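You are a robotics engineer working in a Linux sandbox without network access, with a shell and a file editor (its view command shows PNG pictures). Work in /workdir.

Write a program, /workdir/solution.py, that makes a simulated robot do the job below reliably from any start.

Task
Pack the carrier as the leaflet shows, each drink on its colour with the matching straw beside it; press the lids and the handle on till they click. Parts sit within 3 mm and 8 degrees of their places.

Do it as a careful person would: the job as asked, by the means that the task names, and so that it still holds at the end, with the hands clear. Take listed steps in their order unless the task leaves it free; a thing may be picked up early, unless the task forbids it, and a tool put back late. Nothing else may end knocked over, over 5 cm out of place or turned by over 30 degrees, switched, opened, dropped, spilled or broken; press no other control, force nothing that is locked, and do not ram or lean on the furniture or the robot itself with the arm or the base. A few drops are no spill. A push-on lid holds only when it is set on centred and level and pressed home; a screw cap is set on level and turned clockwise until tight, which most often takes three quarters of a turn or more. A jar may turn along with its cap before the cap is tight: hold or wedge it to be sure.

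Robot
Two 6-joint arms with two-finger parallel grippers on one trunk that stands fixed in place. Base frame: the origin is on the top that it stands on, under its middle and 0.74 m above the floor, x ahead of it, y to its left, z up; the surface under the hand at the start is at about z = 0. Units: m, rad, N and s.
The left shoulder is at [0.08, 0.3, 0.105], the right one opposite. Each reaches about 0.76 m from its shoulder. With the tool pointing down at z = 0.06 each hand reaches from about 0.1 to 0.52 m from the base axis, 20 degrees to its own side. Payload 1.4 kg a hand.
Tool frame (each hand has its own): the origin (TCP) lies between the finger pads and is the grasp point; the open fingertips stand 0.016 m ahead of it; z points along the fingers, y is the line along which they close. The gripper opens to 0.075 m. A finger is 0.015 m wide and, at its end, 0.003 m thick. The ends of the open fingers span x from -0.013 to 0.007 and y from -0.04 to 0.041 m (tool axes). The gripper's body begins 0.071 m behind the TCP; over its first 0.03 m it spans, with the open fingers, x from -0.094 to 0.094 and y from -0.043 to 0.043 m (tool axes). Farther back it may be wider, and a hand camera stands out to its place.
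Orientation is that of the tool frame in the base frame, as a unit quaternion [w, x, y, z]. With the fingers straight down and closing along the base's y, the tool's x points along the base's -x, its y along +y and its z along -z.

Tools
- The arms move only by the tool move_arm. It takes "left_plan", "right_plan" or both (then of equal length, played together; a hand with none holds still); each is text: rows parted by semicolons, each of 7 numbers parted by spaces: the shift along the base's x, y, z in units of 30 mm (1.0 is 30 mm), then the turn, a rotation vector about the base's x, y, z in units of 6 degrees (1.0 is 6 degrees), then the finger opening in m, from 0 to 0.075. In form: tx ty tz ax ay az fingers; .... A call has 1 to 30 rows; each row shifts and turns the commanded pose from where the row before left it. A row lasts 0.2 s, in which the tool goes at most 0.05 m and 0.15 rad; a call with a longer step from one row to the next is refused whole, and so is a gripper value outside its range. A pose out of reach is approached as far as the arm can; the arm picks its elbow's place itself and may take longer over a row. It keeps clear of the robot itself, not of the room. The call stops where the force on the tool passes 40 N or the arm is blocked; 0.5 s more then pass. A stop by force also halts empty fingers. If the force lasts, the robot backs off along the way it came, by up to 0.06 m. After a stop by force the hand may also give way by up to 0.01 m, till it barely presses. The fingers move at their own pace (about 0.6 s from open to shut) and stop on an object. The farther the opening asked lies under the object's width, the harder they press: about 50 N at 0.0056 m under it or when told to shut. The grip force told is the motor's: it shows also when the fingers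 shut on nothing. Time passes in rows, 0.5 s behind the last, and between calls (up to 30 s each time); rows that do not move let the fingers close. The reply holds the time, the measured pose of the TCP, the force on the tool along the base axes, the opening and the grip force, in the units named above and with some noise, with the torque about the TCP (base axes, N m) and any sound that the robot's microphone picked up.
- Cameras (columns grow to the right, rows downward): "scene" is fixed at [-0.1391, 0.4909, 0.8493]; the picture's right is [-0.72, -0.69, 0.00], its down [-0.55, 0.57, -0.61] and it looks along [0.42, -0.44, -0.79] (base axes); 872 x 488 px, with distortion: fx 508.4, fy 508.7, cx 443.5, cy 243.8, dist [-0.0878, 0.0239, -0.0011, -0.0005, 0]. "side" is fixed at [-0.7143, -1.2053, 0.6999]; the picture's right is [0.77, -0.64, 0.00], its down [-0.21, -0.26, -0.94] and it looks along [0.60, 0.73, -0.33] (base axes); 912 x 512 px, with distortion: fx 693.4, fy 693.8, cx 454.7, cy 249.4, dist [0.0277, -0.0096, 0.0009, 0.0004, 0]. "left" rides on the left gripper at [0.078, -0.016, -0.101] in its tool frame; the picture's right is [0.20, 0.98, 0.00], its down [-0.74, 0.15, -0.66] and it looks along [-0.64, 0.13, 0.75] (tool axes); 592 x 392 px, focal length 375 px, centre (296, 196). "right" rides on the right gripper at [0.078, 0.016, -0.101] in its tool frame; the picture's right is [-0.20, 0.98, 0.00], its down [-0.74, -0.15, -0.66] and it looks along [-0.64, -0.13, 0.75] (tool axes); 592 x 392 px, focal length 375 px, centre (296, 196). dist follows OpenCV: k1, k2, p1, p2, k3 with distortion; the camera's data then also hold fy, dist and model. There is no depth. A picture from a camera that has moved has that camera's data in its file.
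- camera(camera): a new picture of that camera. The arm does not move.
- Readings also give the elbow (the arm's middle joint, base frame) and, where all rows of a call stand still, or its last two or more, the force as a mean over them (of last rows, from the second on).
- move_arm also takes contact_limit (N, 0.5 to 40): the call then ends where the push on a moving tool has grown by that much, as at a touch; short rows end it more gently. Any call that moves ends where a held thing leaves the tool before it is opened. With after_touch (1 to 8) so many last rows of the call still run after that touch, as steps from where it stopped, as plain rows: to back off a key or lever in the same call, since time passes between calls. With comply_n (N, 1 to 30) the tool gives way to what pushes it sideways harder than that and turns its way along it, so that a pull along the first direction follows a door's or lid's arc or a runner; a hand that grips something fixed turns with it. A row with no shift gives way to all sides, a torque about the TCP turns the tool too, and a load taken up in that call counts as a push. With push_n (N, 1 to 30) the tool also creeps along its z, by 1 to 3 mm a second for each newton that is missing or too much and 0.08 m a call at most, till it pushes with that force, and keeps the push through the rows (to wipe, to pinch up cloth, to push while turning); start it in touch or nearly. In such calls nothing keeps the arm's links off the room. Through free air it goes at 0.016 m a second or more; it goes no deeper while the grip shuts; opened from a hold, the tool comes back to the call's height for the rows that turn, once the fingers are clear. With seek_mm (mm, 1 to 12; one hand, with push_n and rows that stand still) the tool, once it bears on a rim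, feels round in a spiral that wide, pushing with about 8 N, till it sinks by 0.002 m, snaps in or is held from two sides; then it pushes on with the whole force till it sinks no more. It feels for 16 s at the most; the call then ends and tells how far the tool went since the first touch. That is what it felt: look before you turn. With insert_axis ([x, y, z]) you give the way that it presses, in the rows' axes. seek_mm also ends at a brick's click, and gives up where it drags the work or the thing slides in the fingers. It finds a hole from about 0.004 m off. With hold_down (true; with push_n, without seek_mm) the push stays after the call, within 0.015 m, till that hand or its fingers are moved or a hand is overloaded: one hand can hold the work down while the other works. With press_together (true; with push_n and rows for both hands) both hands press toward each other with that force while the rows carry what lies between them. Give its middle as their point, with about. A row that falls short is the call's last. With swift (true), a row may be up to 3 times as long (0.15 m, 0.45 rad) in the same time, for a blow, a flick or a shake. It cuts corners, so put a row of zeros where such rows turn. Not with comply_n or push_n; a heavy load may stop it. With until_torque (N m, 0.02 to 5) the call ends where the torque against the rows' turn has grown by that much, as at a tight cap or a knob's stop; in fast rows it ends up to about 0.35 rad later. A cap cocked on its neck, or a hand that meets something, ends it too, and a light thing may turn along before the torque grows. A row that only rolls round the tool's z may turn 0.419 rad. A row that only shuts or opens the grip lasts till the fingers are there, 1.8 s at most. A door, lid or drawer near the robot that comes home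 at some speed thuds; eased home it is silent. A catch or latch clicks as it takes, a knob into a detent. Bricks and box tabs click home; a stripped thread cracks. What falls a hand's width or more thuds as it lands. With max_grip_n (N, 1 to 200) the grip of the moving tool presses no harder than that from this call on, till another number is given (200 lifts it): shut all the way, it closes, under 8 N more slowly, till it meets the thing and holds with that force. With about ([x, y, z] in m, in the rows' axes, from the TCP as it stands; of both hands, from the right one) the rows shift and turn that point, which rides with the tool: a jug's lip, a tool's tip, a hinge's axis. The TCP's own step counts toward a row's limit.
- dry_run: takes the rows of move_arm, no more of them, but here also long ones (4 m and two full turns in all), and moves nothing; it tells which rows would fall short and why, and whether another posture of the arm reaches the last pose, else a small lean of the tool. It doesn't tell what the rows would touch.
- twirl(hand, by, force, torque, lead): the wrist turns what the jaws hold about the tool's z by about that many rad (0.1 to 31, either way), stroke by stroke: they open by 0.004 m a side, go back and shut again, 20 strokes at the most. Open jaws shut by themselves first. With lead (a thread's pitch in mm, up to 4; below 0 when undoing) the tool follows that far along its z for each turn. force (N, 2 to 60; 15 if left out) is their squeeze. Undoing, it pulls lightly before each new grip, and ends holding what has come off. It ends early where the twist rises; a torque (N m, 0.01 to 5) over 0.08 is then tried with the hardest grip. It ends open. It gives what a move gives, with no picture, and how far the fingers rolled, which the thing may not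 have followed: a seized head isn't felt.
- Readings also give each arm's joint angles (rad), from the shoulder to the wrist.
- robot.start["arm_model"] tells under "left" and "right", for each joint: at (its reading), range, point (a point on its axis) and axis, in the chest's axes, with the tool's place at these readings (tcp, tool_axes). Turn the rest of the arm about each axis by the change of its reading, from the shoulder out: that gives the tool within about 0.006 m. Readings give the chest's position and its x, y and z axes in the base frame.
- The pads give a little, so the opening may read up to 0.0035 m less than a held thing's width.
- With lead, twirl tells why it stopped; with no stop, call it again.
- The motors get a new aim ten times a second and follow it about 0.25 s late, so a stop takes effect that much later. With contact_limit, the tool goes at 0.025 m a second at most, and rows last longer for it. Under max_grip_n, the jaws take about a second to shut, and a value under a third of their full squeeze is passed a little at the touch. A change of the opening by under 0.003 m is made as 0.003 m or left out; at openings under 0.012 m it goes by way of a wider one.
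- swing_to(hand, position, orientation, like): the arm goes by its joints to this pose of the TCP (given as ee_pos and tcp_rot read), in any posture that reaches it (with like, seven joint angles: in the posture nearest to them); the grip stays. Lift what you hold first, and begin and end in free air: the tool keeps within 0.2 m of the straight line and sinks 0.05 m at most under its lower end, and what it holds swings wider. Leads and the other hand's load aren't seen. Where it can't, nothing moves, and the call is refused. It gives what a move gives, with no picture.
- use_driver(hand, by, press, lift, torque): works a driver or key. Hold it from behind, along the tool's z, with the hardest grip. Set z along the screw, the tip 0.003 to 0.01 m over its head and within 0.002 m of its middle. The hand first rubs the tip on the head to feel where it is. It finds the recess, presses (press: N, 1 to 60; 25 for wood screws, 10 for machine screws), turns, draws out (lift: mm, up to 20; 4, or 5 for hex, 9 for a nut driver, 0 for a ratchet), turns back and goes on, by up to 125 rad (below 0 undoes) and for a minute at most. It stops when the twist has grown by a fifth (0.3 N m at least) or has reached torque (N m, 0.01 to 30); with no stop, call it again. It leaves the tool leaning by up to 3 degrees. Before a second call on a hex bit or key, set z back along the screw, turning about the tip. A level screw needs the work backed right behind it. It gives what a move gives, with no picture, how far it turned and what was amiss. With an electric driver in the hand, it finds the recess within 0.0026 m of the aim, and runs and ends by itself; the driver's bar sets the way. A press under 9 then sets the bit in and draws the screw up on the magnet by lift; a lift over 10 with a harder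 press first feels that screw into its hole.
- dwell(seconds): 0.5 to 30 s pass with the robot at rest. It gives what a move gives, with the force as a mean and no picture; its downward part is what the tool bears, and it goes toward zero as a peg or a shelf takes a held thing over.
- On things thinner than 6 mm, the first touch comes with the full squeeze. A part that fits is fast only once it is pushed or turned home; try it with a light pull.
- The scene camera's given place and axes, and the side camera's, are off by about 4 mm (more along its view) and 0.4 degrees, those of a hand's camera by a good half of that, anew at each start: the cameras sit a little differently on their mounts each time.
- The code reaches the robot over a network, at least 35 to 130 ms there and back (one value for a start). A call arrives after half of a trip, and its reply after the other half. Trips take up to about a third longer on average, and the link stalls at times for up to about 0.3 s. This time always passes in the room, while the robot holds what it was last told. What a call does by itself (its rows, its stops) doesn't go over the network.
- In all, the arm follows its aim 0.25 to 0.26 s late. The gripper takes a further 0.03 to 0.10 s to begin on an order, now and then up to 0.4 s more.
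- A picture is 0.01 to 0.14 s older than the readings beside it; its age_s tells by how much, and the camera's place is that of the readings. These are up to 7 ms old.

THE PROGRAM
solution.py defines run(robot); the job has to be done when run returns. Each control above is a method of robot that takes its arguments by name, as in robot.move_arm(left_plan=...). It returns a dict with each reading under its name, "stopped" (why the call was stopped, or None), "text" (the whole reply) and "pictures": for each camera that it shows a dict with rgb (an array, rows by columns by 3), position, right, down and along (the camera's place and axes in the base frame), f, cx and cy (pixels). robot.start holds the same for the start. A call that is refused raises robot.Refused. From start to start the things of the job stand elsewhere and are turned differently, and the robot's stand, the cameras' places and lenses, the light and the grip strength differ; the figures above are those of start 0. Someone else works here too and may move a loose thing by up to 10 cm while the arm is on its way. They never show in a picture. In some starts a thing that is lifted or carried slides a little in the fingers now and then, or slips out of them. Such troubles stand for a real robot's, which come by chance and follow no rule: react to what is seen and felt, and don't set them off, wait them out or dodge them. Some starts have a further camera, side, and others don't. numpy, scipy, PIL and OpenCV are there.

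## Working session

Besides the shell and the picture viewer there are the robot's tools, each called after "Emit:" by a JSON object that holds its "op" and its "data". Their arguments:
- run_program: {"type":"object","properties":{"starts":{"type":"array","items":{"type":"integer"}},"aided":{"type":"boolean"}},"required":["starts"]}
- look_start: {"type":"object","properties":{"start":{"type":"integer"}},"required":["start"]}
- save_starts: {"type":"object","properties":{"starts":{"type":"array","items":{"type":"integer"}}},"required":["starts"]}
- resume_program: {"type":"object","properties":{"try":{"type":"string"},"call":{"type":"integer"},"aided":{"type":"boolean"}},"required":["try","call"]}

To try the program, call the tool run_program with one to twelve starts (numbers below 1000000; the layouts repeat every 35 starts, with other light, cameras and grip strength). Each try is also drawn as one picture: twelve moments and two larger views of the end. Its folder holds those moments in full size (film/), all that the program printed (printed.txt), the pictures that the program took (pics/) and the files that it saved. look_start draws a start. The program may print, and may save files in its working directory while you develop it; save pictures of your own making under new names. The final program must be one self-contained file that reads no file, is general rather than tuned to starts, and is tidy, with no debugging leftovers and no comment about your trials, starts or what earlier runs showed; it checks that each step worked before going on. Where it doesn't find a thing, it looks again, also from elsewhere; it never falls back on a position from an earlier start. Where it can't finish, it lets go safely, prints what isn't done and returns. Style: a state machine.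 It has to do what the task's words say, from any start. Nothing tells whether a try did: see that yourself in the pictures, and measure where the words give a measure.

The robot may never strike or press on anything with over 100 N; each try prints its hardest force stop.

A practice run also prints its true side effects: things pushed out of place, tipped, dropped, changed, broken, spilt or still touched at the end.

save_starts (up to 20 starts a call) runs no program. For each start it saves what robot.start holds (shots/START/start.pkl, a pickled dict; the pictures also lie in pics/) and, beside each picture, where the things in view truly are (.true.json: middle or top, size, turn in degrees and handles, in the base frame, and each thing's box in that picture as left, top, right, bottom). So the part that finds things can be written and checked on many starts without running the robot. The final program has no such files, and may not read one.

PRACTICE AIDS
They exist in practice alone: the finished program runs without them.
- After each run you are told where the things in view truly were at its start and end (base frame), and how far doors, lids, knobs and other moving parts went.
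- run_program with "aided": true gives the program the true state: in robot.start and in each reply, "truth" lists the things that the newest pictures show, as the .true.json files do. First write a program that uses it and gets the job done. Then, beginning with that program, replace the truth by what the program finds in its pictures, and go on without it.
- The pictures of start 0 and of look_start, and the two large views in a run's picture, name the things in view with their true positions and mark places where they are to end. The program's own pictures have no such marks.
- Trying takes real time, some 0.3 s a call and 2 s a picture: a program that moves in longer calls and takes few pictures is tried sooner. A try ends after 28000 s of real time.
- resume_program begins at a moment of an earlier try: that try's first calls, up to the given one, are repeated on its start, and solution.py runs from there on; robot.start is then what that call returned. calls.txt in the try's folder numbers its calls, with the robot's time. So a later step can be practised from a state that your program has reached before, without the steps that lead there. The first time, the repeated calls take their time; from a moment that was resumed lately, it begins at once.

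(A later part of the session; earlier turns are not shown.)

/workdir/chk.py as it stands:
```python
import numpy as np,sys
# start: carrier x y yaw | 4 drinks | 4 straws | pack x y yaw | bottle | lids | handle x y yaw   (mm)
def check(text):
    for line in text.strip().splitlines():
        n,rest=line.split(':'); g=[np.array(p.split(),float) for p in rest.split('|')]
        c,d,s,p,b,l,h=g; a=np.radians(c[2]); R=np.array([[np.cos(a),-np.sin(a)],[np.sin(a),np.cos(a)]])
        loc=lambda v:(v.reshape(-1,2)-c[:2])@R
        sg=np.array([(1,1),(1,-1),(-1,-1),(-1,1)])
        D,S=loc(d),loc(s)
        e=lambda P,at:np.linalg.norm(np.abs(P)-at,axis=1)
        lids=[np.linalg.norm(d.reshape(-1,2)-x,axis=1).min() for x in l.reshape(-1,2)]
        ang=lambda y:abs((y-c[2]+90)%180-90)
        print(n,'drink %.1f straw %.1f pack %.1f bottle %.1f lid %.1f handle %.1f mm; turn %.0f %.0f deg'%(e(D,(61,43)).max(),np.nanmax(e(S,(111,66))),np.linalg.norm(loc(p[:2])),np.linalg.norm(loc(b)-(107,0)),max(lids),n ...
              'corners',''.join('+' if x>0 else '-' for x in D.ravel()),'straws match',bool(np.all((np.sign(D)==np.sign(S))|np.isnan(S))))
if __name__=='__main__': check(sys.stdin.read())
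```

Emit:
{"op": "run_program", "data": {"starts": [175,176,177,178,179,180,181,182,183,185,209,230]}}

```text
start 175: the program ran to its end; ended at 762 s after 475 calls; force stops 0; side effects: none; picture: runs/040_start175/film.png
truly, at the start (base frame, m): cup carrier middle [0.349, 0.055, 0.022], turned 165.0 degrees; jelly drink middle [0.212, 0.292, 0.046], turned -87.0 degrees; wide straw middle [0.472, -0.283, 0.078], turned -90.0 degrees; jelly drink middle [0.291, 0.411, 0.046], turned -87.0 degrees; wide straw middle [0.471, -0.193, 0.078], turned -90.0 degrees; jelly drink middle [0.297, 0.296, 0.046], turned -87.0 degrees; wide straw middle [0.472, -0.328, 0.078], turned -89.0 degrees; jelly drink middle [0.206, 0.407, 0.046], turned -87.0 degrees; wide straw middle [0.472, -0.238, 0.078], turned -90.0 degrees; tall ice pack middle [0.386, 0.415, 0.038], turned -87.0 degrees; syrup bottle middle [0.391, 0.3, 0.039], turned -87.0 degrees; drink lid middle [0.266, -0.207, 0.014], turned -89.0 degrees; drink lid middle [0.267, -0.295, 0.014], turned -90.0 degrees; drink lid middle [0.361, -0.206, 0.014], turned -89.0 degrees; drink lid middle [0.362, -0.294, 0.014], turned -90.0 degrees; carrier handle middle [0.382, -0.379, 0.074], turned -90.0 degrees
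truly, at the end (base frame, m): cup carrier middle [0.349, 0.055, 0.022], turned 165.0 degrees; jelly drink middle [0.396, -0.001, 0.05], turned -163.0 degrees; wide straw middle [0.439, -0.038, 0.082], turned -75.0 degrees; jelly drink middle [0.279, 0.03, 0.05], turned -163.0 degrees; wide straw middle [0.225, 0.02, 0.082], turned -91.0 degrees; jelly drink middle [0.419, 0.082, 0.05], turned -118.0 degrees; wide straw middle [0.474, 0.089, 0.082], turned -45.0 degrees; jelly drink middle [0.302, 0.113, 0.05], turned -118.0 degrees; wide straw middle [0.259, 0.148, 0.082], turned -45.0 degrees; tall ice pack middle [0.349, 0.055, 0.042], turned 165.0 degrees; syrup bottle middle [0.246, 0.083, 0.043], turned -149.0 degrees; drink lid middle [0.396, -0.001, 0.097], turned -61.0 degrees; drink lid middle [0.302, 0.113, 0.097], turned -45.0 degrees; drink lid middle [0.419, 0.082, 0.097], turned -60.0 degrees; drink lid middle [0.279, 0.03, 0.097], turned -30.0 degrees; carrier handle middle [0.349, 0.055, 0.078], turned -15.0 degrees

start 176: the program ran to its end; ended at 849 s after 552 calls; force stops 0; side effects: none; picture: runs/040_start176/film.png
truly, at the start (base frame, m): cup carrier middle [0.394, 0.045, 0.022], turned -87.0 degrees; jelly drink middle [0.224, 0.309, 0.046], turned -90.0 degrees; wide straw middle [0.47, -0.285, 0.078], turned -90.0 degrees; jelly drink middle [0.309, 0.424, 0.046], turned -90.0 degrees; wide straw middle [0.47, -0.195, 0.078], turned -90.0 degrees; jelly drink middle [0.309, 0.309, 0.046], turned -90.0 degrees; wide straw middle [0.469, -0.33, 0.078], turned -90.0 degrees; jelly drink middle [0.224, 0.424, 0.046], turned -90.0 degrees; wide straw middle [0.47, -0.24, 0.078], turned -90.0 degrees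; tall ice pack middle [0.404, 0.424, 0.038], turned -90.0 degrees; syrup bottle middle [0.404, 0.309, 0.039], turned -90.0 degrees; drink lid middle [0.265, -0.207, 0.014], turned -90.0 degrees; drink lid middle [0.265, -0.295, 0.014], turned -90.0 degrees; drink lid middle [0.36, -0.207, 0.014], turned -90.0 degrees; drink lid middle [0.36, -0.295, 0.014], turned -90.0 degrees; carrier handle middle [0.38, -0.38, 0.074], turned -90.0 degrees
truly, at the end (base frame, m): cup carrier middle [0.394, 0.045, 0.022], turned -87.0 degrees; jelly drink middle [0.433, 0.108, 0.05], turned -147.0 degrees; wide straw middle [0.455, 0.159, 0.082], turned -28.0 degrees; jelly drink middle [0.438, -0.014, 0.05], turned -163.0 degrees; wide straw middle [0.465, -0.063, 0.082], turned -58.0 degrees; jelly drink middle [0.348, 0.104, 0.05], turned -117.0 degrees; wide straw middle [0.322, 0.153, 0.082], turned -12.0 degrees; jelly drink middle [0.353, -0.017, 0.05], turned -161.0 degrees; wide straw middle [0.333, -0.069, 0.082], turned -42.0 degrees; tall ice pack middle [0.393, 0.045, 0.042], turned -87.0 degrees; syrup bottle middle [0.398, -0.062, 0.043], turned -132.0 degrees; drink lid middle [0.433, 0.108, 0.097], turned -42.0 degrees; drink lid middle [0.348, 0.104, 0.097], turned -13.0 degrees; drink lid middle [0.438, -0.014, 0.097], turned -87.0 degrees; drink lid middle [0.353, -0.017, 0.097], turned -43.0 degrees; carrier handle middle [0.394, 0.045, 0.078], turned -87.0 degrees

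start 177: the program ran to its end; ended at 817 s after 500 calls; force stops 0; side effects: none; picture: runs/040_start177/film.png
truly, at the start (base frame, m): cup carrier middle [0.342, 0.084, 0.022], turned 171.0 degrees; jelly drink middle [0.245, 0.293, 0.046], turned -85.0 degrees; wide straw middle [0.47, -0.285, 0.078], turned -90.0 degrees; jelly drink middle [0.321, 0.415, 0.046], turned -85.0 degrees; wide straw middle [0.47, -0.195, 0.078], turned -90.0 degrees; jelly drink middle [0.33, 0.3, 0.046], turned -85.0 degrees; wide straw middle [0.47, -0.33, 0.078], turned -90.0 degrees; jelly drink middle [0.236, 0.408, 0.046], turned -85.0 degrees; wide straw middle [0.47, -0.24, 0.078], turned -90.0 degrees; tall ice pack middle [0.416, 0.422, 0.038], turned -85.0 degrees; syrup bottle middle [0.425, 0.308, 0.039], turned -85.0 degrees; drink lid middle [0.265, -0.207, 0.014], turned -90.0 degrees; drink lid middle [0.265, -0.295, 0.014], turned -90.0 degrees; drink lid middle [0.36, -0.207, 0.014], turned -90.0 degrees; drink lid middle [0.36, -0.295, 0.014], turned -90.0 degrees; carrier handle middle [0.38, -0.38, 0.074], turned -90.0 degrees
truly, at the end (base frame, m): cup carrier middle [0.342, 0.084, 0.022], turned 171.0 degrees; jelly drink middle [0.394, 0.032, 0.05], turned -156.0 degrees; wide straw middle [0.44, 0.001, 0.082], turned -69.0 degrees; jelly drink middle [0.274, 0.052, 0.05], turned -171.0 degrees; wide straw middle [0.222, 0.036, 0.082], turned -69.0 degrees; jelly drink middle [0.407, 0.116, 0.05], turned -111.0 degrees; wide straw middle [0.462, 0.131, 0.082], turned -114.0 degrees; jelly drink middle [0.288, 0.137, 0.05], turned -140.0 degrees; wide straw middle [0.243, 0.166, 0.082], turned -39.0 degrees; tall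 ice pack middle [0.341, 0.085, 0.042], turned 170.0 degrees; syrup bottle middle [0.236, 0.102, 0.043], turned 175.0 degrees; drink lid middle [0.394, 0.032, 0.097], turned -54.0 degrees; drink lid middle [0.288, 0.137, 0.097], turned 21.0 degrees; drink lid middle [0.407, 0.116, 0.097], turned -45.0 degrees; drink lid middle [0.274, 0.052, 0.097], turned -24.0 degrees; carrier handle middle [0.342, 0.084, 0.078], turned -9.0 degrees

start 178: the program ran to its end; ended at 847 s after 530 calls; force stops 0; side effects: none; picture: runs/040_start178/film.png
truly, at the start (base frame, m): cup carrier middle [0.355, 0.246, 0.022], turned -165.0 degrees; jelly drink middle [0.24, 0.5, 0.046], turned -78.0 degrees; wide straw middle [0.47, -0.085, 0.078], turned -90.0 degrees; jelly drink middle [0.299, 0.631, 0.046], turned -78.0 degrees; wide straw middle [0.47, 0.005, 0.078], turned -90.0 degrees; jelly drink middle [0.323, 0.518, 0.046], turned -78.0 degrees; wide straw middle [0.47, -0.13, 0.078], turned -90.0 degrees; jelly drink middle [0.216, 0.613, 0.046], turned -78.0 degrees; wide straw middle [0.47, -0.04, 0.078], turned -90.0 degrees; tall ice pack middle [0.392, 0.65, 0.038], turned -78.0 degrees; syrup bottle middle [0.416, 0.538, 0.039], turned -78.0 degrees; drink lid middle [0.265, -0.007, 0.014], turned -90.0 degrees; drink lid middle [0.265, -0.095, 0.014], turned -90.0 degrees; drink lid middle [0.36, -0.007, 0.014], turned -90.0 degrees; drink lid middle [0.36, -0.095, 0.014], turned -90.0 degrees; carrier handle middle [0.38, -0.18, 0.074], turned -90.0 degrees
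truly, at the end (base frame, m): cup carrier middle [0.355, 0.246, 0.022], turned -165.0 degrees; jelly drink middle [0.423, 0.22, 0.05], turned -137.0 degrees; wide straw middle [0.479, 0.21, 0.082], turned -90.0 degrees; jelly drink middle [0.306, 0.189, 0.05], turned -167.0 degrees; wide straw middle [0.265, 0.153, 0.082], turned -60.0 degrees; jelly drink middle [0.401, 0.303, 0.05], turned -122.0 degrees; wide straw middle [0.446, 0.338, 0.082], turned -15.0 degrees; jelly drink middle [0.285, 0.271, 0.05], turned -137.0 degrees; wide straw middle [0.23, 0.28, 0.082], turned -30.0 degrees; tall ice pack middle [0.354, 0.246, 0.042], turned -165.0 degrees; syrup bottle middle [0.251, 0.217, 0.043], turned -154.0 degrees; drink lid middle [0.401, 0.303, 0.097], turned -30.0 degrees; drink lid middle [0.306, 0.189, 0.097], turned -89.0 degrees; drink lid middle [0.423, 0.22, 0.097], turned -89.0 degrees; drink lid middle [0.285, 0.271, 0.097], turned -89.0 degrees; carrier handle middle [0.355, 0.246, 0.078], turned 15.0 degrees
handle: set down, to be taken up another way

start 179: the program ran to its end; ended at 833 s after 512 calls; force stops 0; side effects: none; picture: runs/040_start179/film.png
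truly, at the start (base frame, m): cup carrier middle [0.363, 0.083, 0.022], turned -96.0 degrees; jelly drink middle [0.249, 0.346, 0.046], turned -86.0 degrees; wide straw middle [0.47, -0.235, 0.078], turned -90.0 degrees; jelly drink middle [0.325, 0.466, 0.046], turned -86.0 degrees; wide straw middle [0.47, -0.145, 0.078], turned -90.0 degrees; jelly drink middle [0.333, 0.352, 0.046], turned -86.0 degrees; wide straw middle [0.47, -0.28, 0.078], turned -90.0 degrees; jelly drink middle [0.24, 0.46, 0.046], turned -86.0 degrees; wide straw middle [0.47, -0.19, 0.078], turned -90.0 degrees; tall ice pack middle [0.42, 0.473, 0.038], turned -86.0 degrees; syrup bottle middle [0.428, 0.358, 0.039], turned -86.0 degrees; drink lid middle [0.265, -0.157, 0.014], turned -90.0 degrees; drink lid middle [0.265, -0.245, 0.014], turned -90.0 degrees; drink lid middle [0.36, -0.157, 0.014], turned -90.0 degrees; drink lid middle [0.36, -0.245, 0.014], turned -90.0 degrees; carrier handle middle [0.38, -0.33, 0.074], turned -90.0 degrees
truly, at the end (base frame, m): cup carrier middle [0.363, 0.083, 0.022], turned -96.0 degrees; jelly drink middle [0.411, 0.14, 0.05], turned -136.0 degrees; wide straw middle [0.441, 0.186, 0.082], turned -36.0 degrees; jelly drink middle [0.401, 0.018, 0.05], turned -151.0 degrees; wide straw middle [0.418, -0.034, 0.082], turned 54.0 degrees; jelly drink middle [0.327, 0.149, 0.05], turned -135.0 degrees; wide straw middle [0.309, 0.2, 0.082], turned 9.0 degrees; jelly drink middle [0.314, 0.028, 0.05], turned 179.0 degrees; wide straw middle [0.286, -0.021, 0.082], turned -36.0 degrees; tall ice pack middle [0.364, 0.083, 0.042], turned -96.0 degrees; syrup bottle middle [0.352, -0.023, 0.043], turned -151.0 degrees; drink lid middle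 [0.401, 0.018, 0.097], turned -51.0 degrees; drink lid middle [0.314, 0.028, 0.097], turned -50.0 degrees; drink lid middle [0.411, 0.14, 0.097], turned -35.0 degrees; drink lid middle [0.327, 0.149, 0.097], turned -34.0 degrees; carrier handle middle [0.363, 0.083, 0.078], turned -96.0 degrees

start 180: the program ran to its end; ended at 801 s after 503 calls; force stops 0; side effects: none; picture: runs/040_start180/film.png
truly, at the start (base frame, m): cup carrier middle [0.352, 0.197, 0.022], turned -176.0 degrees; jelly drink middle [0.231, 0.453, 0.046], turned -89.0 degrees; wide straw middle [0.47, -0.085, 0.078], turned -90.0 degrees; jelly drink middle [0.314, 0.569, 0.046], turned -89.0 degrees; wide straw middle [0.47, 0.005, 0.078], turned -90.0 degrees; jelly drink middle [0.316, 0.454, 0.046], turned -89.0 degrees; wide straw middle [0.47, -0.13, 0.078], turned -90.0 degrees; jelly drink middle [0.229, 0.568, 0.046], turned -89.0 degrees; wide straw middle [0.47, -0.04, 0.078], turned -90.0 degrees; tall ice pack middle [0.409, 0.571, 0.038], turned -89.0 degrees; syrup bottle middle [0.411, 0.456, 0.039], turned -89.0 degrees; drink lid middle [0.265, -0.007, 0.014], turned -90.0 degrees; drink lid middle [0.265, -0.095, 0.014], turned -90.0 degrees; drink lid middle [0.36, -0.007, 0.014], turned -90.0 degrees; drink lid middle [0.36, -0.095, 0.014], turned -90.0 degrees; carrier handle middle [0.38, -0.18, 0.074], turned -90.0 degrees
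truly, at the end (base frame, m): cup carrier middle [0.352, 0.197, 0.022], turned -176.0 degrees; jelly drink middle [0.415, 0.16, 0.05], turned -145.0 degrees; wide straw middle [0.468, 0.14, 0.082], turned -42.0 degrees; jelly drink middle [0.293, 0.15, 0.05], turned -160.0 degrees; wide straw middle [0.247, 0.122, 0.082], turned -72.0 degrees; jelly drink middle [0.409, 0.245, 0.05], turned -130.0 degrees; wide straw middle [0.458, 0.271, 0.082], turned -116.0 degrees; jelly drink middle [0.287, 0.236, 0.05], turned -163.0 degrees; wide straw middle [0.237, 0.254, 0.082], turned -41.0 degrees; tall ice pack middle [0.352, 0.197, 0.042], turned -176.0 degrees; syrup bottle middle [0.245, 0.189, 0.043], turned -161.0 degrees; drink lid middle [0.409, 0.245, 0.097], turned -26.0 degrees; drink lid middle [0.293, 0.15, 0.097], turned -71.0 degrees; drink lid middle [0.415, 0.16, 0.097], turned -72.0 degrees; drink lid middle [0.287, 0.236, 0.097], turned -100.0 degrees; carrier handle middle [0.352, 0.197, 0.078], turned 4.0 degrees
handle: set down, to be taken up another way

start 181: the program ran to its end; ended at 908 s after 543 calls; force stops 0; side effects: none; picture: runs/040_start181/film.png
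truly, at the start (base frame, m): cup carrier middle [0.352, -0.038, 0.022], turned -93.0 degrees; jelly drink middle [0.23, 0.217, 0.046], turned -94.0 degrees; wide straw middle [0.47, -0.335, 0.078], turned -90.0 degrees; jelly drink middle [0.323, 0.326, 0.046], turned -94.0 degrees; wide straw middle [0.47, -0.245, 0.078], turned -90.0 degrees; jelly drink middle [0.315, 0.211, 0.046], turned -94.0 degrees; wide straw middle [0.47, -0.38, 0.078], turned -90.0 degrees; jelly drink middle [0.238, 0.332, 0.046], turned -94.0 degrees; wide straw middle [0.47, -0.29, 0.078], turned -90.0 degrees; tall ice pack middle [0.418, 0.319, 0.038], turned -94.0 degrees; syrup bottle middle [0.41, 0.204, 0.039], turned -94.0 degrees; drink lid middle [0.265, -0.257, 0.014], turned -90.0 degrees; drink lid middle [0.265, -0.345, 0.014], turned -90.0 degrees; drink lid middle [0.36, -0.257, 0.014], turned -90.0 degrees; drink lid middle [0.36, -0.345, 0.014], turned -90.0 degrees; carrier handle middle [0.38, -0.43, 0.074], turned -90.0 degrees
truly, at the end (base frame, m): cup carrier middle [0.352, -0.038, 0.022], turned -93.0 degrees; jelly drink middle [0.398, 0.022, 0.05], turned -127.0 degrees; wide straw middle [0.424, 0.069, 0.082], turned -48.0 degrees; jelly drink middle [0.391, -0.1, 0.05], turned -142.0 degrees; wide straw middle [0.411, -0.153, 0.082], turned 57.0 degrees; jelly drink middle [0.313, 0.026, 0.05], turned -111.0 degrees; wide straw middle [0.293, 0.077, 0.082], turned -18.0 degrees; jelly drink middle [0.306, -0.095, 0.05], turned 159.0 degrees; wide straw middle [0.28, -0.145, 0.082], turned -35.0 degrees; tall ice pack middle [0.352, -0.039, 0.042], turned -93.0 degrees; syrup bottle middle [0.346, -0.146, 0.043], turned -112.0 degrees; drink lid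 middle [0.391, -0.1, 0.097], turned -78.0 degrees; drink lid middle [0.306, -0.095, 0.097], turned -48.0 degrees; drink lid middle [0.398, 0.022, 0.097], turned -48.0 degrees; drink lid middle [0.313, 0.026, 0.097], turned -36.0 degrees; carrier handle middle [0.352, -0.038, 0.078], turned -94.0 degrees

start 182: the program ran to its end; ended at 817 s after 504 calls; force stops 0; side effects: none; picture: runs/040_start182/film.png
truly, at the start (base frame, m): cup carrier middle [0.335, 0.224, 0.022], turned -85.0 degrees; jelly drink middle [0.251, 0.487, 0.046], turned -86.0 degrees; wide straw middle [0.47, -0.085, 0.078], turned -90.0 degrees; jelly drink middle [0.327, 0.608, 0.046], turned -86.0 degrees; wide straw middle [0.47, 0.005, 0.078], turned -90.0 degrees; jelly drink middle [0.336, 0.494, 0.046], turned -86.0 degrees; wide straw middle [0.47, -0.13, 0.078], turned -90.0 degrees; jelly drink middle [0.242, 0.602, 0.046], turned -86.0 degrees; wide straw middle [0.47, -0.04, 0.078], turned -90.0 degrees; tall ice pack middle [0.422, 0.616, 0.038], turned -86.0 degrees; syrup bottle middle [0.43, 0.501, 0.039], turned -86.0 degrees; drink lid middle [0.265, -0.007, 0.014], turned -90.0 degrees; drink lid middle [0.265, -0.095, 0.014], turned -90.0 degrees; drink lid middle [0.36, -0.007, 0.014], turned -90.0 degrees; drink lid middle [0.36, -0.095, 0.014], turned -90.0 degrees; carrier handle middle [0.38, -0.18, 0.074], turned -90.0 degrees
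truly, at the end (base frame, m): cup carrier middle [0.335, 0.223, 0.022], turned -85.0 degrees; jelly drink middle [0.372, 0.288, 0.05], turned -111.0 degrees; wide straw middle [0.392, 0.339, 0.082], turned -70.0 degrees; jelly drink middle [0.382, 0.166, 0.05], turned -156.0 degrees; wide straw middle [0.411, 0.118, 0.082], turned -55.0 degrees; jelly drink middle [0.286, 0.28, 0.05], turned -126.0 degrees; wide straw middle [0.261, 0.328, 0.082], turned 5.0 degrees; jelly drink middle [0.296, 0.16, 0.05], turned -171.0 degrees; wide straw middle [0.279, 0.108, 0.082], turned -66.0 degrees; tall ice pack middle [0.335, 0.224, 0.042], turned -85.0 degrees; syrup bottle middle [0.345, 0.117, 0.043], turned -95.0 degrees; drink lid middle [0.372, 0.288, 0.097], turned -12.0 degrees; drink lid middle [0.296, 0.16, 0.097], turned 4.0 degrees; drink lid middle [0.382, 0.166, 0.097], turned -28.0 degrees; drink lid middle [0.286, 0.28, 0.097], turned -72.0 degrees; carrier handle middle [0.335, 0.223, 0.078], turned -85.0 degrees
handle: set down, to be taken up another way

start 183: the program ran to its end; ended at 931 s after 580 calls; force stops 0; side effects: none; picture: runs/040_start183/film.png
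truly, at the start (base frame, m): cup carrier middle [0.356, -0.001, 0.022], turned -92.0 degrees; jelly drink middle [0.251, 0.27, 0.046], turned -93.0 degrees; wide straw middle [0.47, -0.285, 0.078], turned -90.0 degrees; jelly drink middle [0.341, 0.381, 0.046], turned -93.0 degrees; wide straw middle [0.47, -0.195, 0.078], turned -90.0 degrees; jelly drink middle [0.336, 0.266, 0.046], turned -93.0 degrees; wide straw middle [0.47, -0.331, 0.078], turned -90.0 degrees; jelly drink middle [0.257, 0.385, 0.046], turned -93.0 degrees; wide straw middle [0.47, -0.24, 0.078], turned -90.0 degrees; tall ice pack middle [0.436, 0.376, 0.038], turned -93.0 degrees; syrup bottle middle [0.431, 0.261, 0.039], turned -93.0 degrees; drink lid middle [0.265, -0.207, 0.014], turned -90.0 degrees; drink lid middle [0.265, -0.295, 0.014], turned -90.0 degrees; drink lid middle [0.36, -0.207, 0.014], turned -90.0 degrees; drink lid middle [0.36, -0.295, 0.014], turned -90.0 degrees; carrier handle middle [0.38, -0.38, 0.074], turned -90.0 degrees
truly, at the end (base frame, m): cup carrier middle [0.356, -0.001, 0.022], turned -92.0 degrees; jelly drink middle [0.4, 0.059, 0.05], turned -140.0 degrees; wide straw middle [0.427, 0.108, 0.082], turned -47.0 degrees; jelly drink middle [0.395, -0.063, 0.05], turned -155.0 degrees; wide straw middle [0.418, -0.114, 0.082], turned -63.0 degrees; jelly drink middle [0.315, 0.062, 0.05], turned -125.0 degrees; wide straw middle [0.295, 0.113, 0.082], turned 13.0 degrees; jelly drink middle [0.311, -0.06, 0.05], turned -170.0 degrees; wide straw middle [0.286, -0.109, 0.082], turned -48.0 degrees; tall ice pack middle [0.356, -0.001, 0.042], turned -93.0 degrees; syrup bottle middle [0.352, -0.109, 0.043], turned -125.0 degrees; drink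 lid middle [0.395, -0.063, 0.097], turned -107.0 degrees; drink lid middle [0.311, -0.06, 0.097], turned -108.0 degrees; drink lid middle [0.4, 0.059, 0.097], turned -62.0 degrees; drink lid middle [0.315, 0.062, 0.097], turned -66.0 degrees; carrier handle middle [0.356, -0.001, 0.078], turned -92.0 degrees
lid of the yellow drink: the part isn't where it was
lid of the yellow drink: set down, to be taken up another way
green straw: the part isn't over its seat
green straw: no way to the seat
green straw: no way to the seat
green straw: no way to the seat
green straw: no way to the seat
green straw: no way to the seat

start 185: the program ran to its end; ended at 879 s after 525 calls; force stops 0; side effects: none; picture: runs/040_start185/film.png
truly, at the start (base frame, m): cup carrier middle [0.347, 0.224, 0.022], turned -96.0 degrees; jelly drink middle [0.193, 0.488, 0.046], turned -87.0 degrees; wide straw middle [0.47, -0.085, 0.078], turned -90.0 degrees; jelly drink middle [0.272, 0.608, 0.046], turned -87.0 degrees; wide straw middle [0.47, 0.005, 0.078], turned -90.0 degrees; jelly drink middle [0.278, 0.493, 0.046], turned -87.0 degrees; wide straw middle [0.47, -0.13, 0.078], turned -90.0 degrees; jelly drink middle [0.187, 0.603, 0.046], turned -87.0 degrees; wide straw middle [0.47, -0.04, 0.078], turned -90.0 degrees; tall ice pack middle [0.367, 0.613, 0.038], turned -87.0 degrees; syrup bottle middle [0.373, 0.498, 0.039], turned -87.0 degrees; drink lid middle [0.265, -0.007, 0.014], turned -90.0 degrees; drink lid middle [0.265, -0.095, 0.014], turned -90.0 degrees; drink lid middle [0.36, -0.007, 0.014], turned -90.0 degrees; drink lid middle [0.36, -0.095, 0.014], turned -90.0 degrees; carrier handle middle [0.38, -0.18, 0.074],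 turned -90.0 degrees
truly, at the end (base frame, m): cup carrier middle [0.347, 0.224, 0.022], turned -96.0 degrees; jelly drink middle [0.395, 0.281, 0.05], turned -123.0 degrees; wide straw middle [0.424, 0.328, 0.082], turned -80.0 degrees; jelly drink middle [0.383, 0.16, 0.05], turned -167.0 degrees; wide straw middle [0.402, 0.107, 0.082], turned -66.0 degrees; jelly drink middle [0.309, 0.289, 0.05], turned -139.0 degrees; wide straw middle [0.293, 0.341, 0.082], turned -7.0 degrees; jelly drink middle [0.297, 0.169, 0.05], turned 178.0 degrees; wide straw middle [0.27, 0.12, 0.082], turned -65.0 degrees; tall ice pack middle [0.347, 0.224, 0.042], turned -96.0 degrees; syrup bottle middle [0.336, 0.119, 0.043], turned 88.0 degrees; drink lid middle [0.383, 0.16, 0.097], turned -19.0 degrees; drink lid middle [0.309, 0.289, 0.097], turned -19.0 degrees; drink lid middle [0.395, 0.281, 0.097], turned -36.0 degrees; drink lid middle [0.297, 0.169, 0.097], turned -79.0 degrees; carrier handle middle [0.347, 0.224, 0.078], turned -96.0 degrees
handle: set down, to be taken up another way

start 209: the program ran to its end; ended at 887 s after 566 calls; force stops 0; side effects: none; picture: runs/040_start209/film.png
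truly, at the start (base frame, m): cup carrier middle [0.319, 0.194, 0.022], turned 175.0 degrees; jelly drink middle [0.203, 0.52, 0.046], turned -109.0 degrees; wide straw middle [0.47, -0.085, 0.078], turned -90.0 degrees; jelly drink middle [0.321, 0.601, 0.046], turned -109.0 degrees; wide straw middle [0.47, 0.005, 0.078], turned -90.0 degrees; jelly drink middle [0.284, 0.492, 0.046], turned -109.0 degrees; wide straw middle [0.47, -0.13, 0.078], turned -90.0 degrees; jelly drink middle [0.241, 0.629, 0.046], turned -109.0 degrees; wide straw middle [0.47, -0.04, 0.078], turned -90.0 degrees; tall ice pack middle [0.411, 0.57, 0.038], turned -109.0 degrees; syrup bottle middle [0.374, 0.461, 0.039], turned -109.0 degrees; drink lid middle [0.265, -0.007, 0.014], turned -90.0 degrees; drink lid middle [0.265, -0.095, 0.014], turned -90.0 degrees; drink lid middle [0.36, -0.007, 0.014], turned -90.0 degrees; drink lid middle [0.36, -0.095, 0.014], turned -90.0 degrees; carrier handle middle [0.38, -0.18, 0.074], turned -90.0 degrees
truly, at the end (base frame, m): cup carrier middle [0.319, 0.194, 0.022], turned 175.0 degrees; jelly drink middle [0.376, 0.147, 0.05], turned 172.0 degrees; wide straw middle [0.424, 0.118, 0.082], turned -50.0 degrees; jelly drink middle [0.255, 0.157, 0.05], turned 171.0 degrees; wide straw middle [0.203, 0.138, 0.082], turned -94.0 degrees; jelly drink middle [0.382, 0.231, 0.05], turned -144.0 degrees; wide straw middle [0.436, 0.25, 0.082], turned -80.0 degrees; jelly drink middle [0.261, 0.242, 0.05], turned 157.0 degrees; wide straw middle [0.215, 0.27, 0.082], turned -64.0 degrees; tall ice pack middle [0.319, 0.195, 0.042], turned 175.0 degrees; syrup bottle middle [0.213, 0.204, 0.043], turned 142.0 degrees; drink lid middle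 [0.376, 0.147, 0.097], turned -93.0 degrees; drink lid middle [0.261, 0.242, 0.097], turned 22.0 degrees; drink lid middle [0.382, 0.231, 0.097], turned -52.0 degrees; drink lid middle [0.255, 0.157, 0.097], turned -109.0 degrees; carrier handle middle [0.319, 0.194, 0.078], turned -5.0 degrees
handle: set down, to be taken up another way

start 230: the program ran to its end; ended at 804 s after 527 calls; force stops 0; side effects: none; picture: runs/040_start230/film.png
truly, at the start (base frame, m): cup carrier middle [0.333, 0.191, 0.022], turned -6.0 degrees; jelly drink middle [0.186, 0.482, 0.046], turned -97.0 degrees; wide straw middle [0.47, -0.085, 0.078], turned -90.0 degrees; jelly drink middle [0.284, 0.586, 0.046], turned -97.0 degrees; wide straw middle [0.47, 0.005, 0.078], turned -90.0 degrees; jelly drink middle [0.27, 0.471, 0.046], turned -97.0 degrees; wide straw middle [0.47, -0.13, 0.078], turned -90.0 degrees; jelly drink middle [0.2, 0.596, 0.046], turned -97.0 degrees; wide straw middle [0.47, -0.04, 0.078], turned -90.0 degrees; tall ice pack middle [0.379, 0.574, 0.038], turned -97.0 degrees; syrup bottle middle [0.365, 0.46, 0.039], turned -97.0 degrees; drink lid middle [0.265, -0.007, 0.014], turned -90.0 degrees; drink lid middle [0.265, -0.095, 0.014], turned -90.0 degrees; drink lid middle [0.36, -0.007, 0.014], turned -90.0 degrees; drink lid middle [0.36, -0.095, 0.014], turned -90.0 degrees; carrier handle middle [0.38, -0.18, 0.074], turned -90.0 degrees
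truly, at the end (base frame, m): cup carrier middle [0.333, 0.191, 0.022], turned -6.0 degrees; jelly drink middle [0.277, 0.241, 0.05], turned -135.0 degrees; wide straw middle [0.23, 0.268, 0.082], turned -36.0 degrees; jelly drink middle [0.398, 0.229, 0.05], turned -147.0 degrees; wide straw middle [0.451, 0.245, 0.082], turned -36.0 degrees; jelly drink middle [0.268, 0.155, 0.05], turned -177.0 degrees; wide straw middle [0.217, 0.136, 0.082], turned -51.0 degrees; jelly drink middle [0.39, 0.142, 0.05], turned -177.0 degrees; wide straw middle [0.437, 0.114, 0.082], turned -51.0 degrees; tall ice pack middle [0.333, 0.191, 0.042], turned 174.0 degrees; syrup bottle middle [0.44, 0.181, 0.043], turned -132.0 degrees; drink lid middle [0.39, 0.142, 0.097], turned -79.0 degrees; drink lid middle [0.277, 0.241, 0.097], turned -49.0 degrees; drink lid middle [0.398, 0.229, 0.097], turned -20.0 degrees; drink lid middle [0.268, 0.155, 0.097], turned -109.0 degrees; carrier handle middle [0.333, 0.191, 0.078], turned -6.0 degrees
handle: set down, to be taken up another way
```

```bash
cd /workdir && cmp solution.py final_v5.py && echo same && python chk.py <<'E'
175: 349 55 165|396 -1 279 30 419 82 302 113|439 -38 225 20 474 89 259 148|349 55 165|246 83|396 -1 302 113 419 82 279 30|349 55 -15
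176: 394 45 -87|433 108 438 -14 348 104 353 -17|455 159 465 -63 322 153 333 -69|393 45 -87|398 -62|433 108 348 104 438 -14 353 -17|394 45 -87
177: 342 84 171|394 32 274 52 407 116 288 137|440 1 222 36 462 131 243 166|341 85 170|236 102|394 32 288 137 407 116 274 52|342 84 -9
178: 355 246 -165|423 220 306 189 401 303 285 271|479 210 265 153 446 338 230 280|354 246 -165|251 217|401 303 306 189 423 220 285 271|355 246 15
179: 363 83 -96|411 140 401 18 327 149 314 28|441 186 418 -34 309 200 286 -21|364 83 -96|352 -23|401 18 314 28 411 140 327 149|363 83 -96
180: 352 197 -176|415 160 293 150 409 245 287 236|468 140 247 122 458 271 237 254|352 197 -176|245 189|409 245 293 150 415 160 287 236|352 197 4
181: 352 -38 -93|398 22 391 -100 313 26 306 -95|424 69 411 -153 293 77 280 -145|352 -39 -93|346 -146|391 -100 306 -95 398 22 313 26|352 -38 -94
182: 335 223 -85|372 288 382 166 286 280 296 160|392 339 411 118 261 328 279 108|335 224 -85|345 117|372 288 296 160 382 166 286 280|335 223 -85
183: 356 -1 -92|400 59 395 -63 315 62 311 -60|427 108 418 -114 295 113 286 -109|356 -1 -93|352 -109|395 -63 311 -60 400 59 315 62|356 -1 -92
185: 347 224 -96|395 281 383 160 309 289 297 169|424 328 402 107 293 341 270 120|347 224 -96|336 119|383 160 309 289 395 281 297 169|347 224 -96
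209: 319 194 175|376 147 255 157 382 231 261 242|424 118 203 138 436 250 215 270|319 195 175|213 204|376 147 261 242 382 231 255 157|319 194 -5
230: 333 191 -6|277 241 398 229 268 155 390 142|230 268 451 245 217 136 437 114|333 191 174|440 181|390 142 277 241 398 229 268 155|333 191 -6
E
ls runs/040_start183; cat runs/040_start183/printed.txt; ls runs/040_start183/pics | wc -l; wc -l solution.py
```

```text
same
175 drink 1.5 straw 1.2 pack 0.0 bottle 0.5 lid 0.0 handle 0.0 mm; turn 0 0 deg corners -+++--+- straws match True
176 drink 2.2 straw 0.9 pack 1.0 bottle 1.6 lid 0.0 handle 0.0 mm; turn 0 0 deg corners -+++--+- straws match True
177 drink 2.2 straw 1.4 pack 1.4 bottle 1.3 lid 0.0 handle 0.0 mm; turn 1 0 deg corners -+++--+- straws match True
178 drink 2.1 straw 1.2 pack 1.0 bottle 1.5 lid 0.0 handle 0.0 mm; turn 0 0 deg corners -+++--+- straws match True
179 drink 1.6 straw 1.0 pack 1.0 bottle 0.5 lid 0.0 handle 0.0 mm; turn 0 0 deg corners -+++--+- straws match True
180 drink 1.8 straw 1.8 pack 0.0 bottle 0.6 lid 0.0 handle 0.0 mm; turn 0 0 deg corners -+++--+- straws match True
181 drink 1.7 straw 1.3 pack 1.0 bottle 1.2 lid 0.0 handle 0.0 mm; turn 0 1 deg corners -+++--+- straws match True
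182 drink 2.1 straw 1.4 pack 1.0 bottle 0.9 lid 0.0 handle 0.0 mm; turn 0 0 deg corners -+++--+- straws match True
183 drink 1.9 straw 1.3 pack 0.0 bottle 1.1 lid 0.0 handle 0.0 mm; turn 1 0 deg corners -+++--+- straws match True
185 drink 1.6 straw 1.0 pack 0.0 bottle 1.4 lid 0.0 handle 0.0 mm; turn 0 0 deg corners -+++--+- straws match True
209 drink 1.6 straw 1.0 pack 1.0 bottle 0.9 lid 0.0 handle 0.0 mm; turn 0 0 deg corners -+++--+- straws match True
230 drink 1.6 straw 1.6 pack 0.0 bottle 1.3 lid 0.0 handle 0.0 mm; turn 0 0 deg corners -+++--+- straws match True
calls.txt
film
film.png
pics
printed.txt
solution.py
lid of the yellow drink: the part isn't where it was
lid of the yellow drink: set down, to be taken up another way
green straw: the part isn't over its seat
green straw: no way to the seat
green straw: no way to the seat
green straw: no way to the seat
green straw: no way to the seat
green straw: no way to the seat
344
2059 solution.py
```

View /workdir/runs/040_start183/film.png

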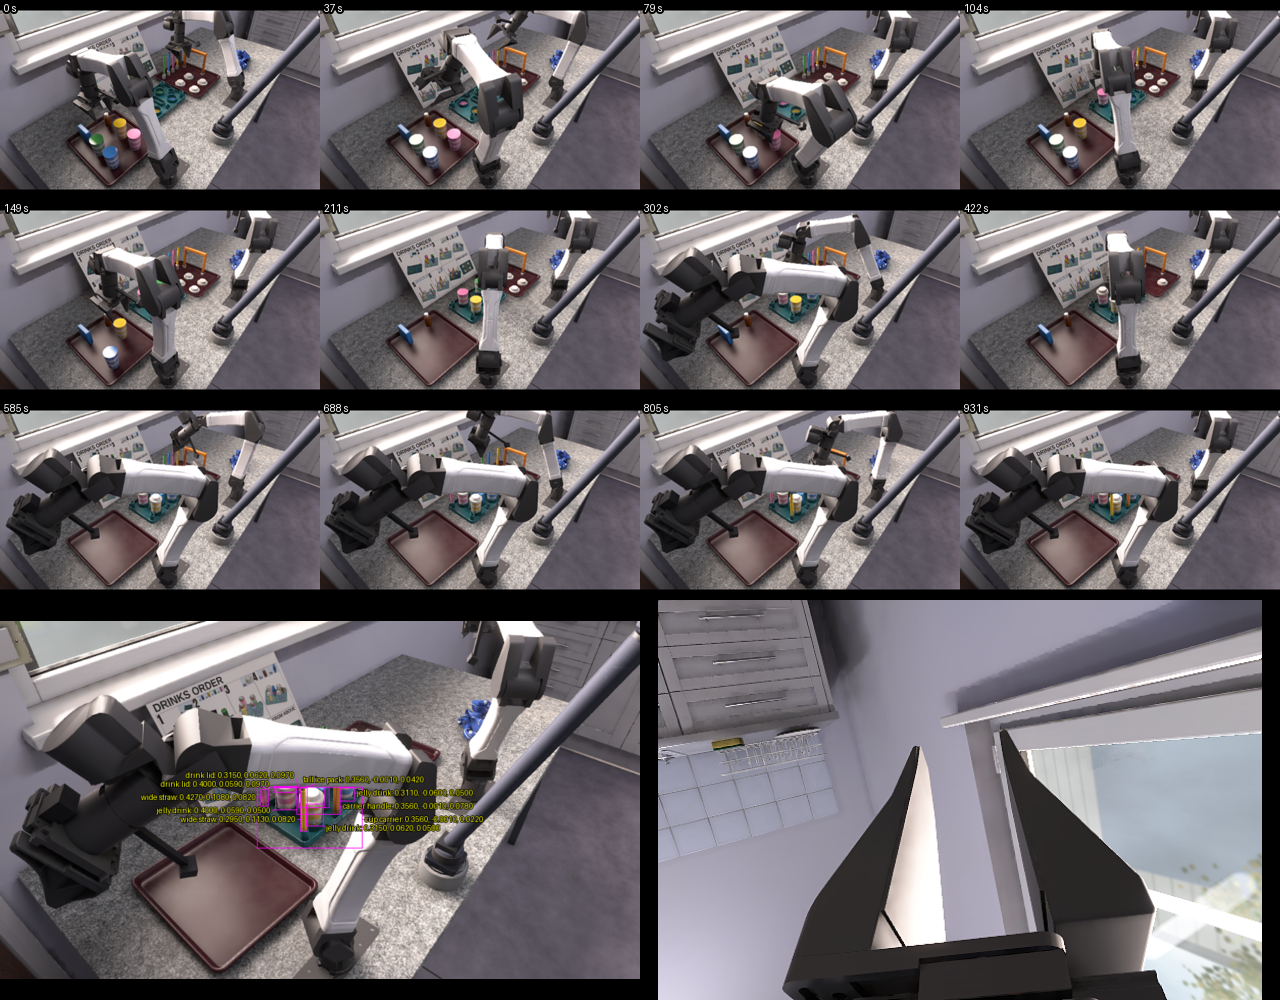

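```bash
cd /workdir && wc -l runs/040_start183/calls.txt && awk '{print substr($0,1,110)}' runs/040_start183/calls.txt | sed -n 1,5p; grep -n "isn't where it was\|isn't over its seat\|no way to the seat\|taken up another way" solution.py; ls runs/040_start183/pics | grep png | tr '\n' ' '
```

```text
580 runs/040_start183/calls.txt
1 2.9 s move_arm
2 3.6 s move_arm
3 6.4 s move_arm
4 7.1 s move_arm
5 11.8 s move_arm
1842:                return self.setback("the part isn't where it was")
1884:            return self.setback("the carrier isn't where it was", State.SURVEY)
1893:        return self.setback("no way to the seat")
1912:            return self.setback("the part isn't over its seat")
1954:            return self.setback("the part isn't where it was")
2006:            return self.setback("set down, to be taken up another way", State.SURVEY)
000_left.png 000_right.png 000_scene.png 000_side.png 008_left.png 011_right.png 015_left.png 018_right.png 020_left.png 023_right.png 025_right.png 028_left.png 032_left.png 035_left.png 037_left.png 043_left.png 045_left.png 047_left.png 051_left.png 056_left.png 059_left.png 065_left.png 068_left.png 072_left.png 075_left.png 077_left.png 082_left.png 087_left.png 089_left.png 101_left.png 104_left.png 108_left.png 110_left.png 112_left.png 118_left.png 121_left.png 124_left.png 129_left.png 133_left.png 136_left.png 138_left.png 141_left.png 146_left.png 151_left.png 153_left.png 164_left.png 167_left.png 173_right.png 175_right.png 177_right.png 182_right.png 186_right.png 189_right.png 192_right.png 202_right.png 205_right.png 207_right.png 209_right.png 215_right.png 218_right.png 220_right.png 223_right.png 233_right.png 236_right.png 238_right.png 245_right.png 247_right.png 252_right.png 254_right.png 256_right.png 260_right.png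 265_right.png 267_right.png 272_right.png 274_right.png 276_right.png 278_left.png 285_right.png 287_right.png 289_right.png 291_left.png 295_right.png 297_right.png 300_right.png 304_left.png 307_left.png 309_left.png 322_left.png 328_right.png 330_right.png 332_right.png 335_right.png 338_right.png 341_right.png 346_right.png 355_right.png 360_left.png 362_left.png 364_left.png 370_left.png 374_left.png 376_left.png 386_left.png 389_left.png 393_left.png 395_left.png 397_left.png 401_left.png 405_left.png 407_left.png 411_left.png 414_left.png 418_right.png 421_right.png 423_right.png 432_right.png 436_right.png 438_right.png 440_left.png 446_right.png 448_left.png 451_right.png 453_right.png 455_left.png 463_right.png 466_right.png 469_right.png 471_right.png 473_right.png 477_right.png 480_right.png 499_right.png 501_right.png 503_right.png 508_right.png 510_right.png 512_right.png 516_right.png 520_right.png 522_right.png 524_left.png 530_right.png 533_right.png 538_right.png 540_right.png 542_right.png 548_right.png 551_right.png 553_right.png 558_right.png 560_right.png 563_right.png 566_left.png 573_right.png 576_right.png 580_right.png 582_right.png 584_right.png 587_right.png 591_right.png 593_right.png 596_left.png 602_right.png 604_right.png 606_right.png 608_left.png 617_right.png 625_right.png 627_right.png 629_right.png 631_right.png 633_right.png 
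```

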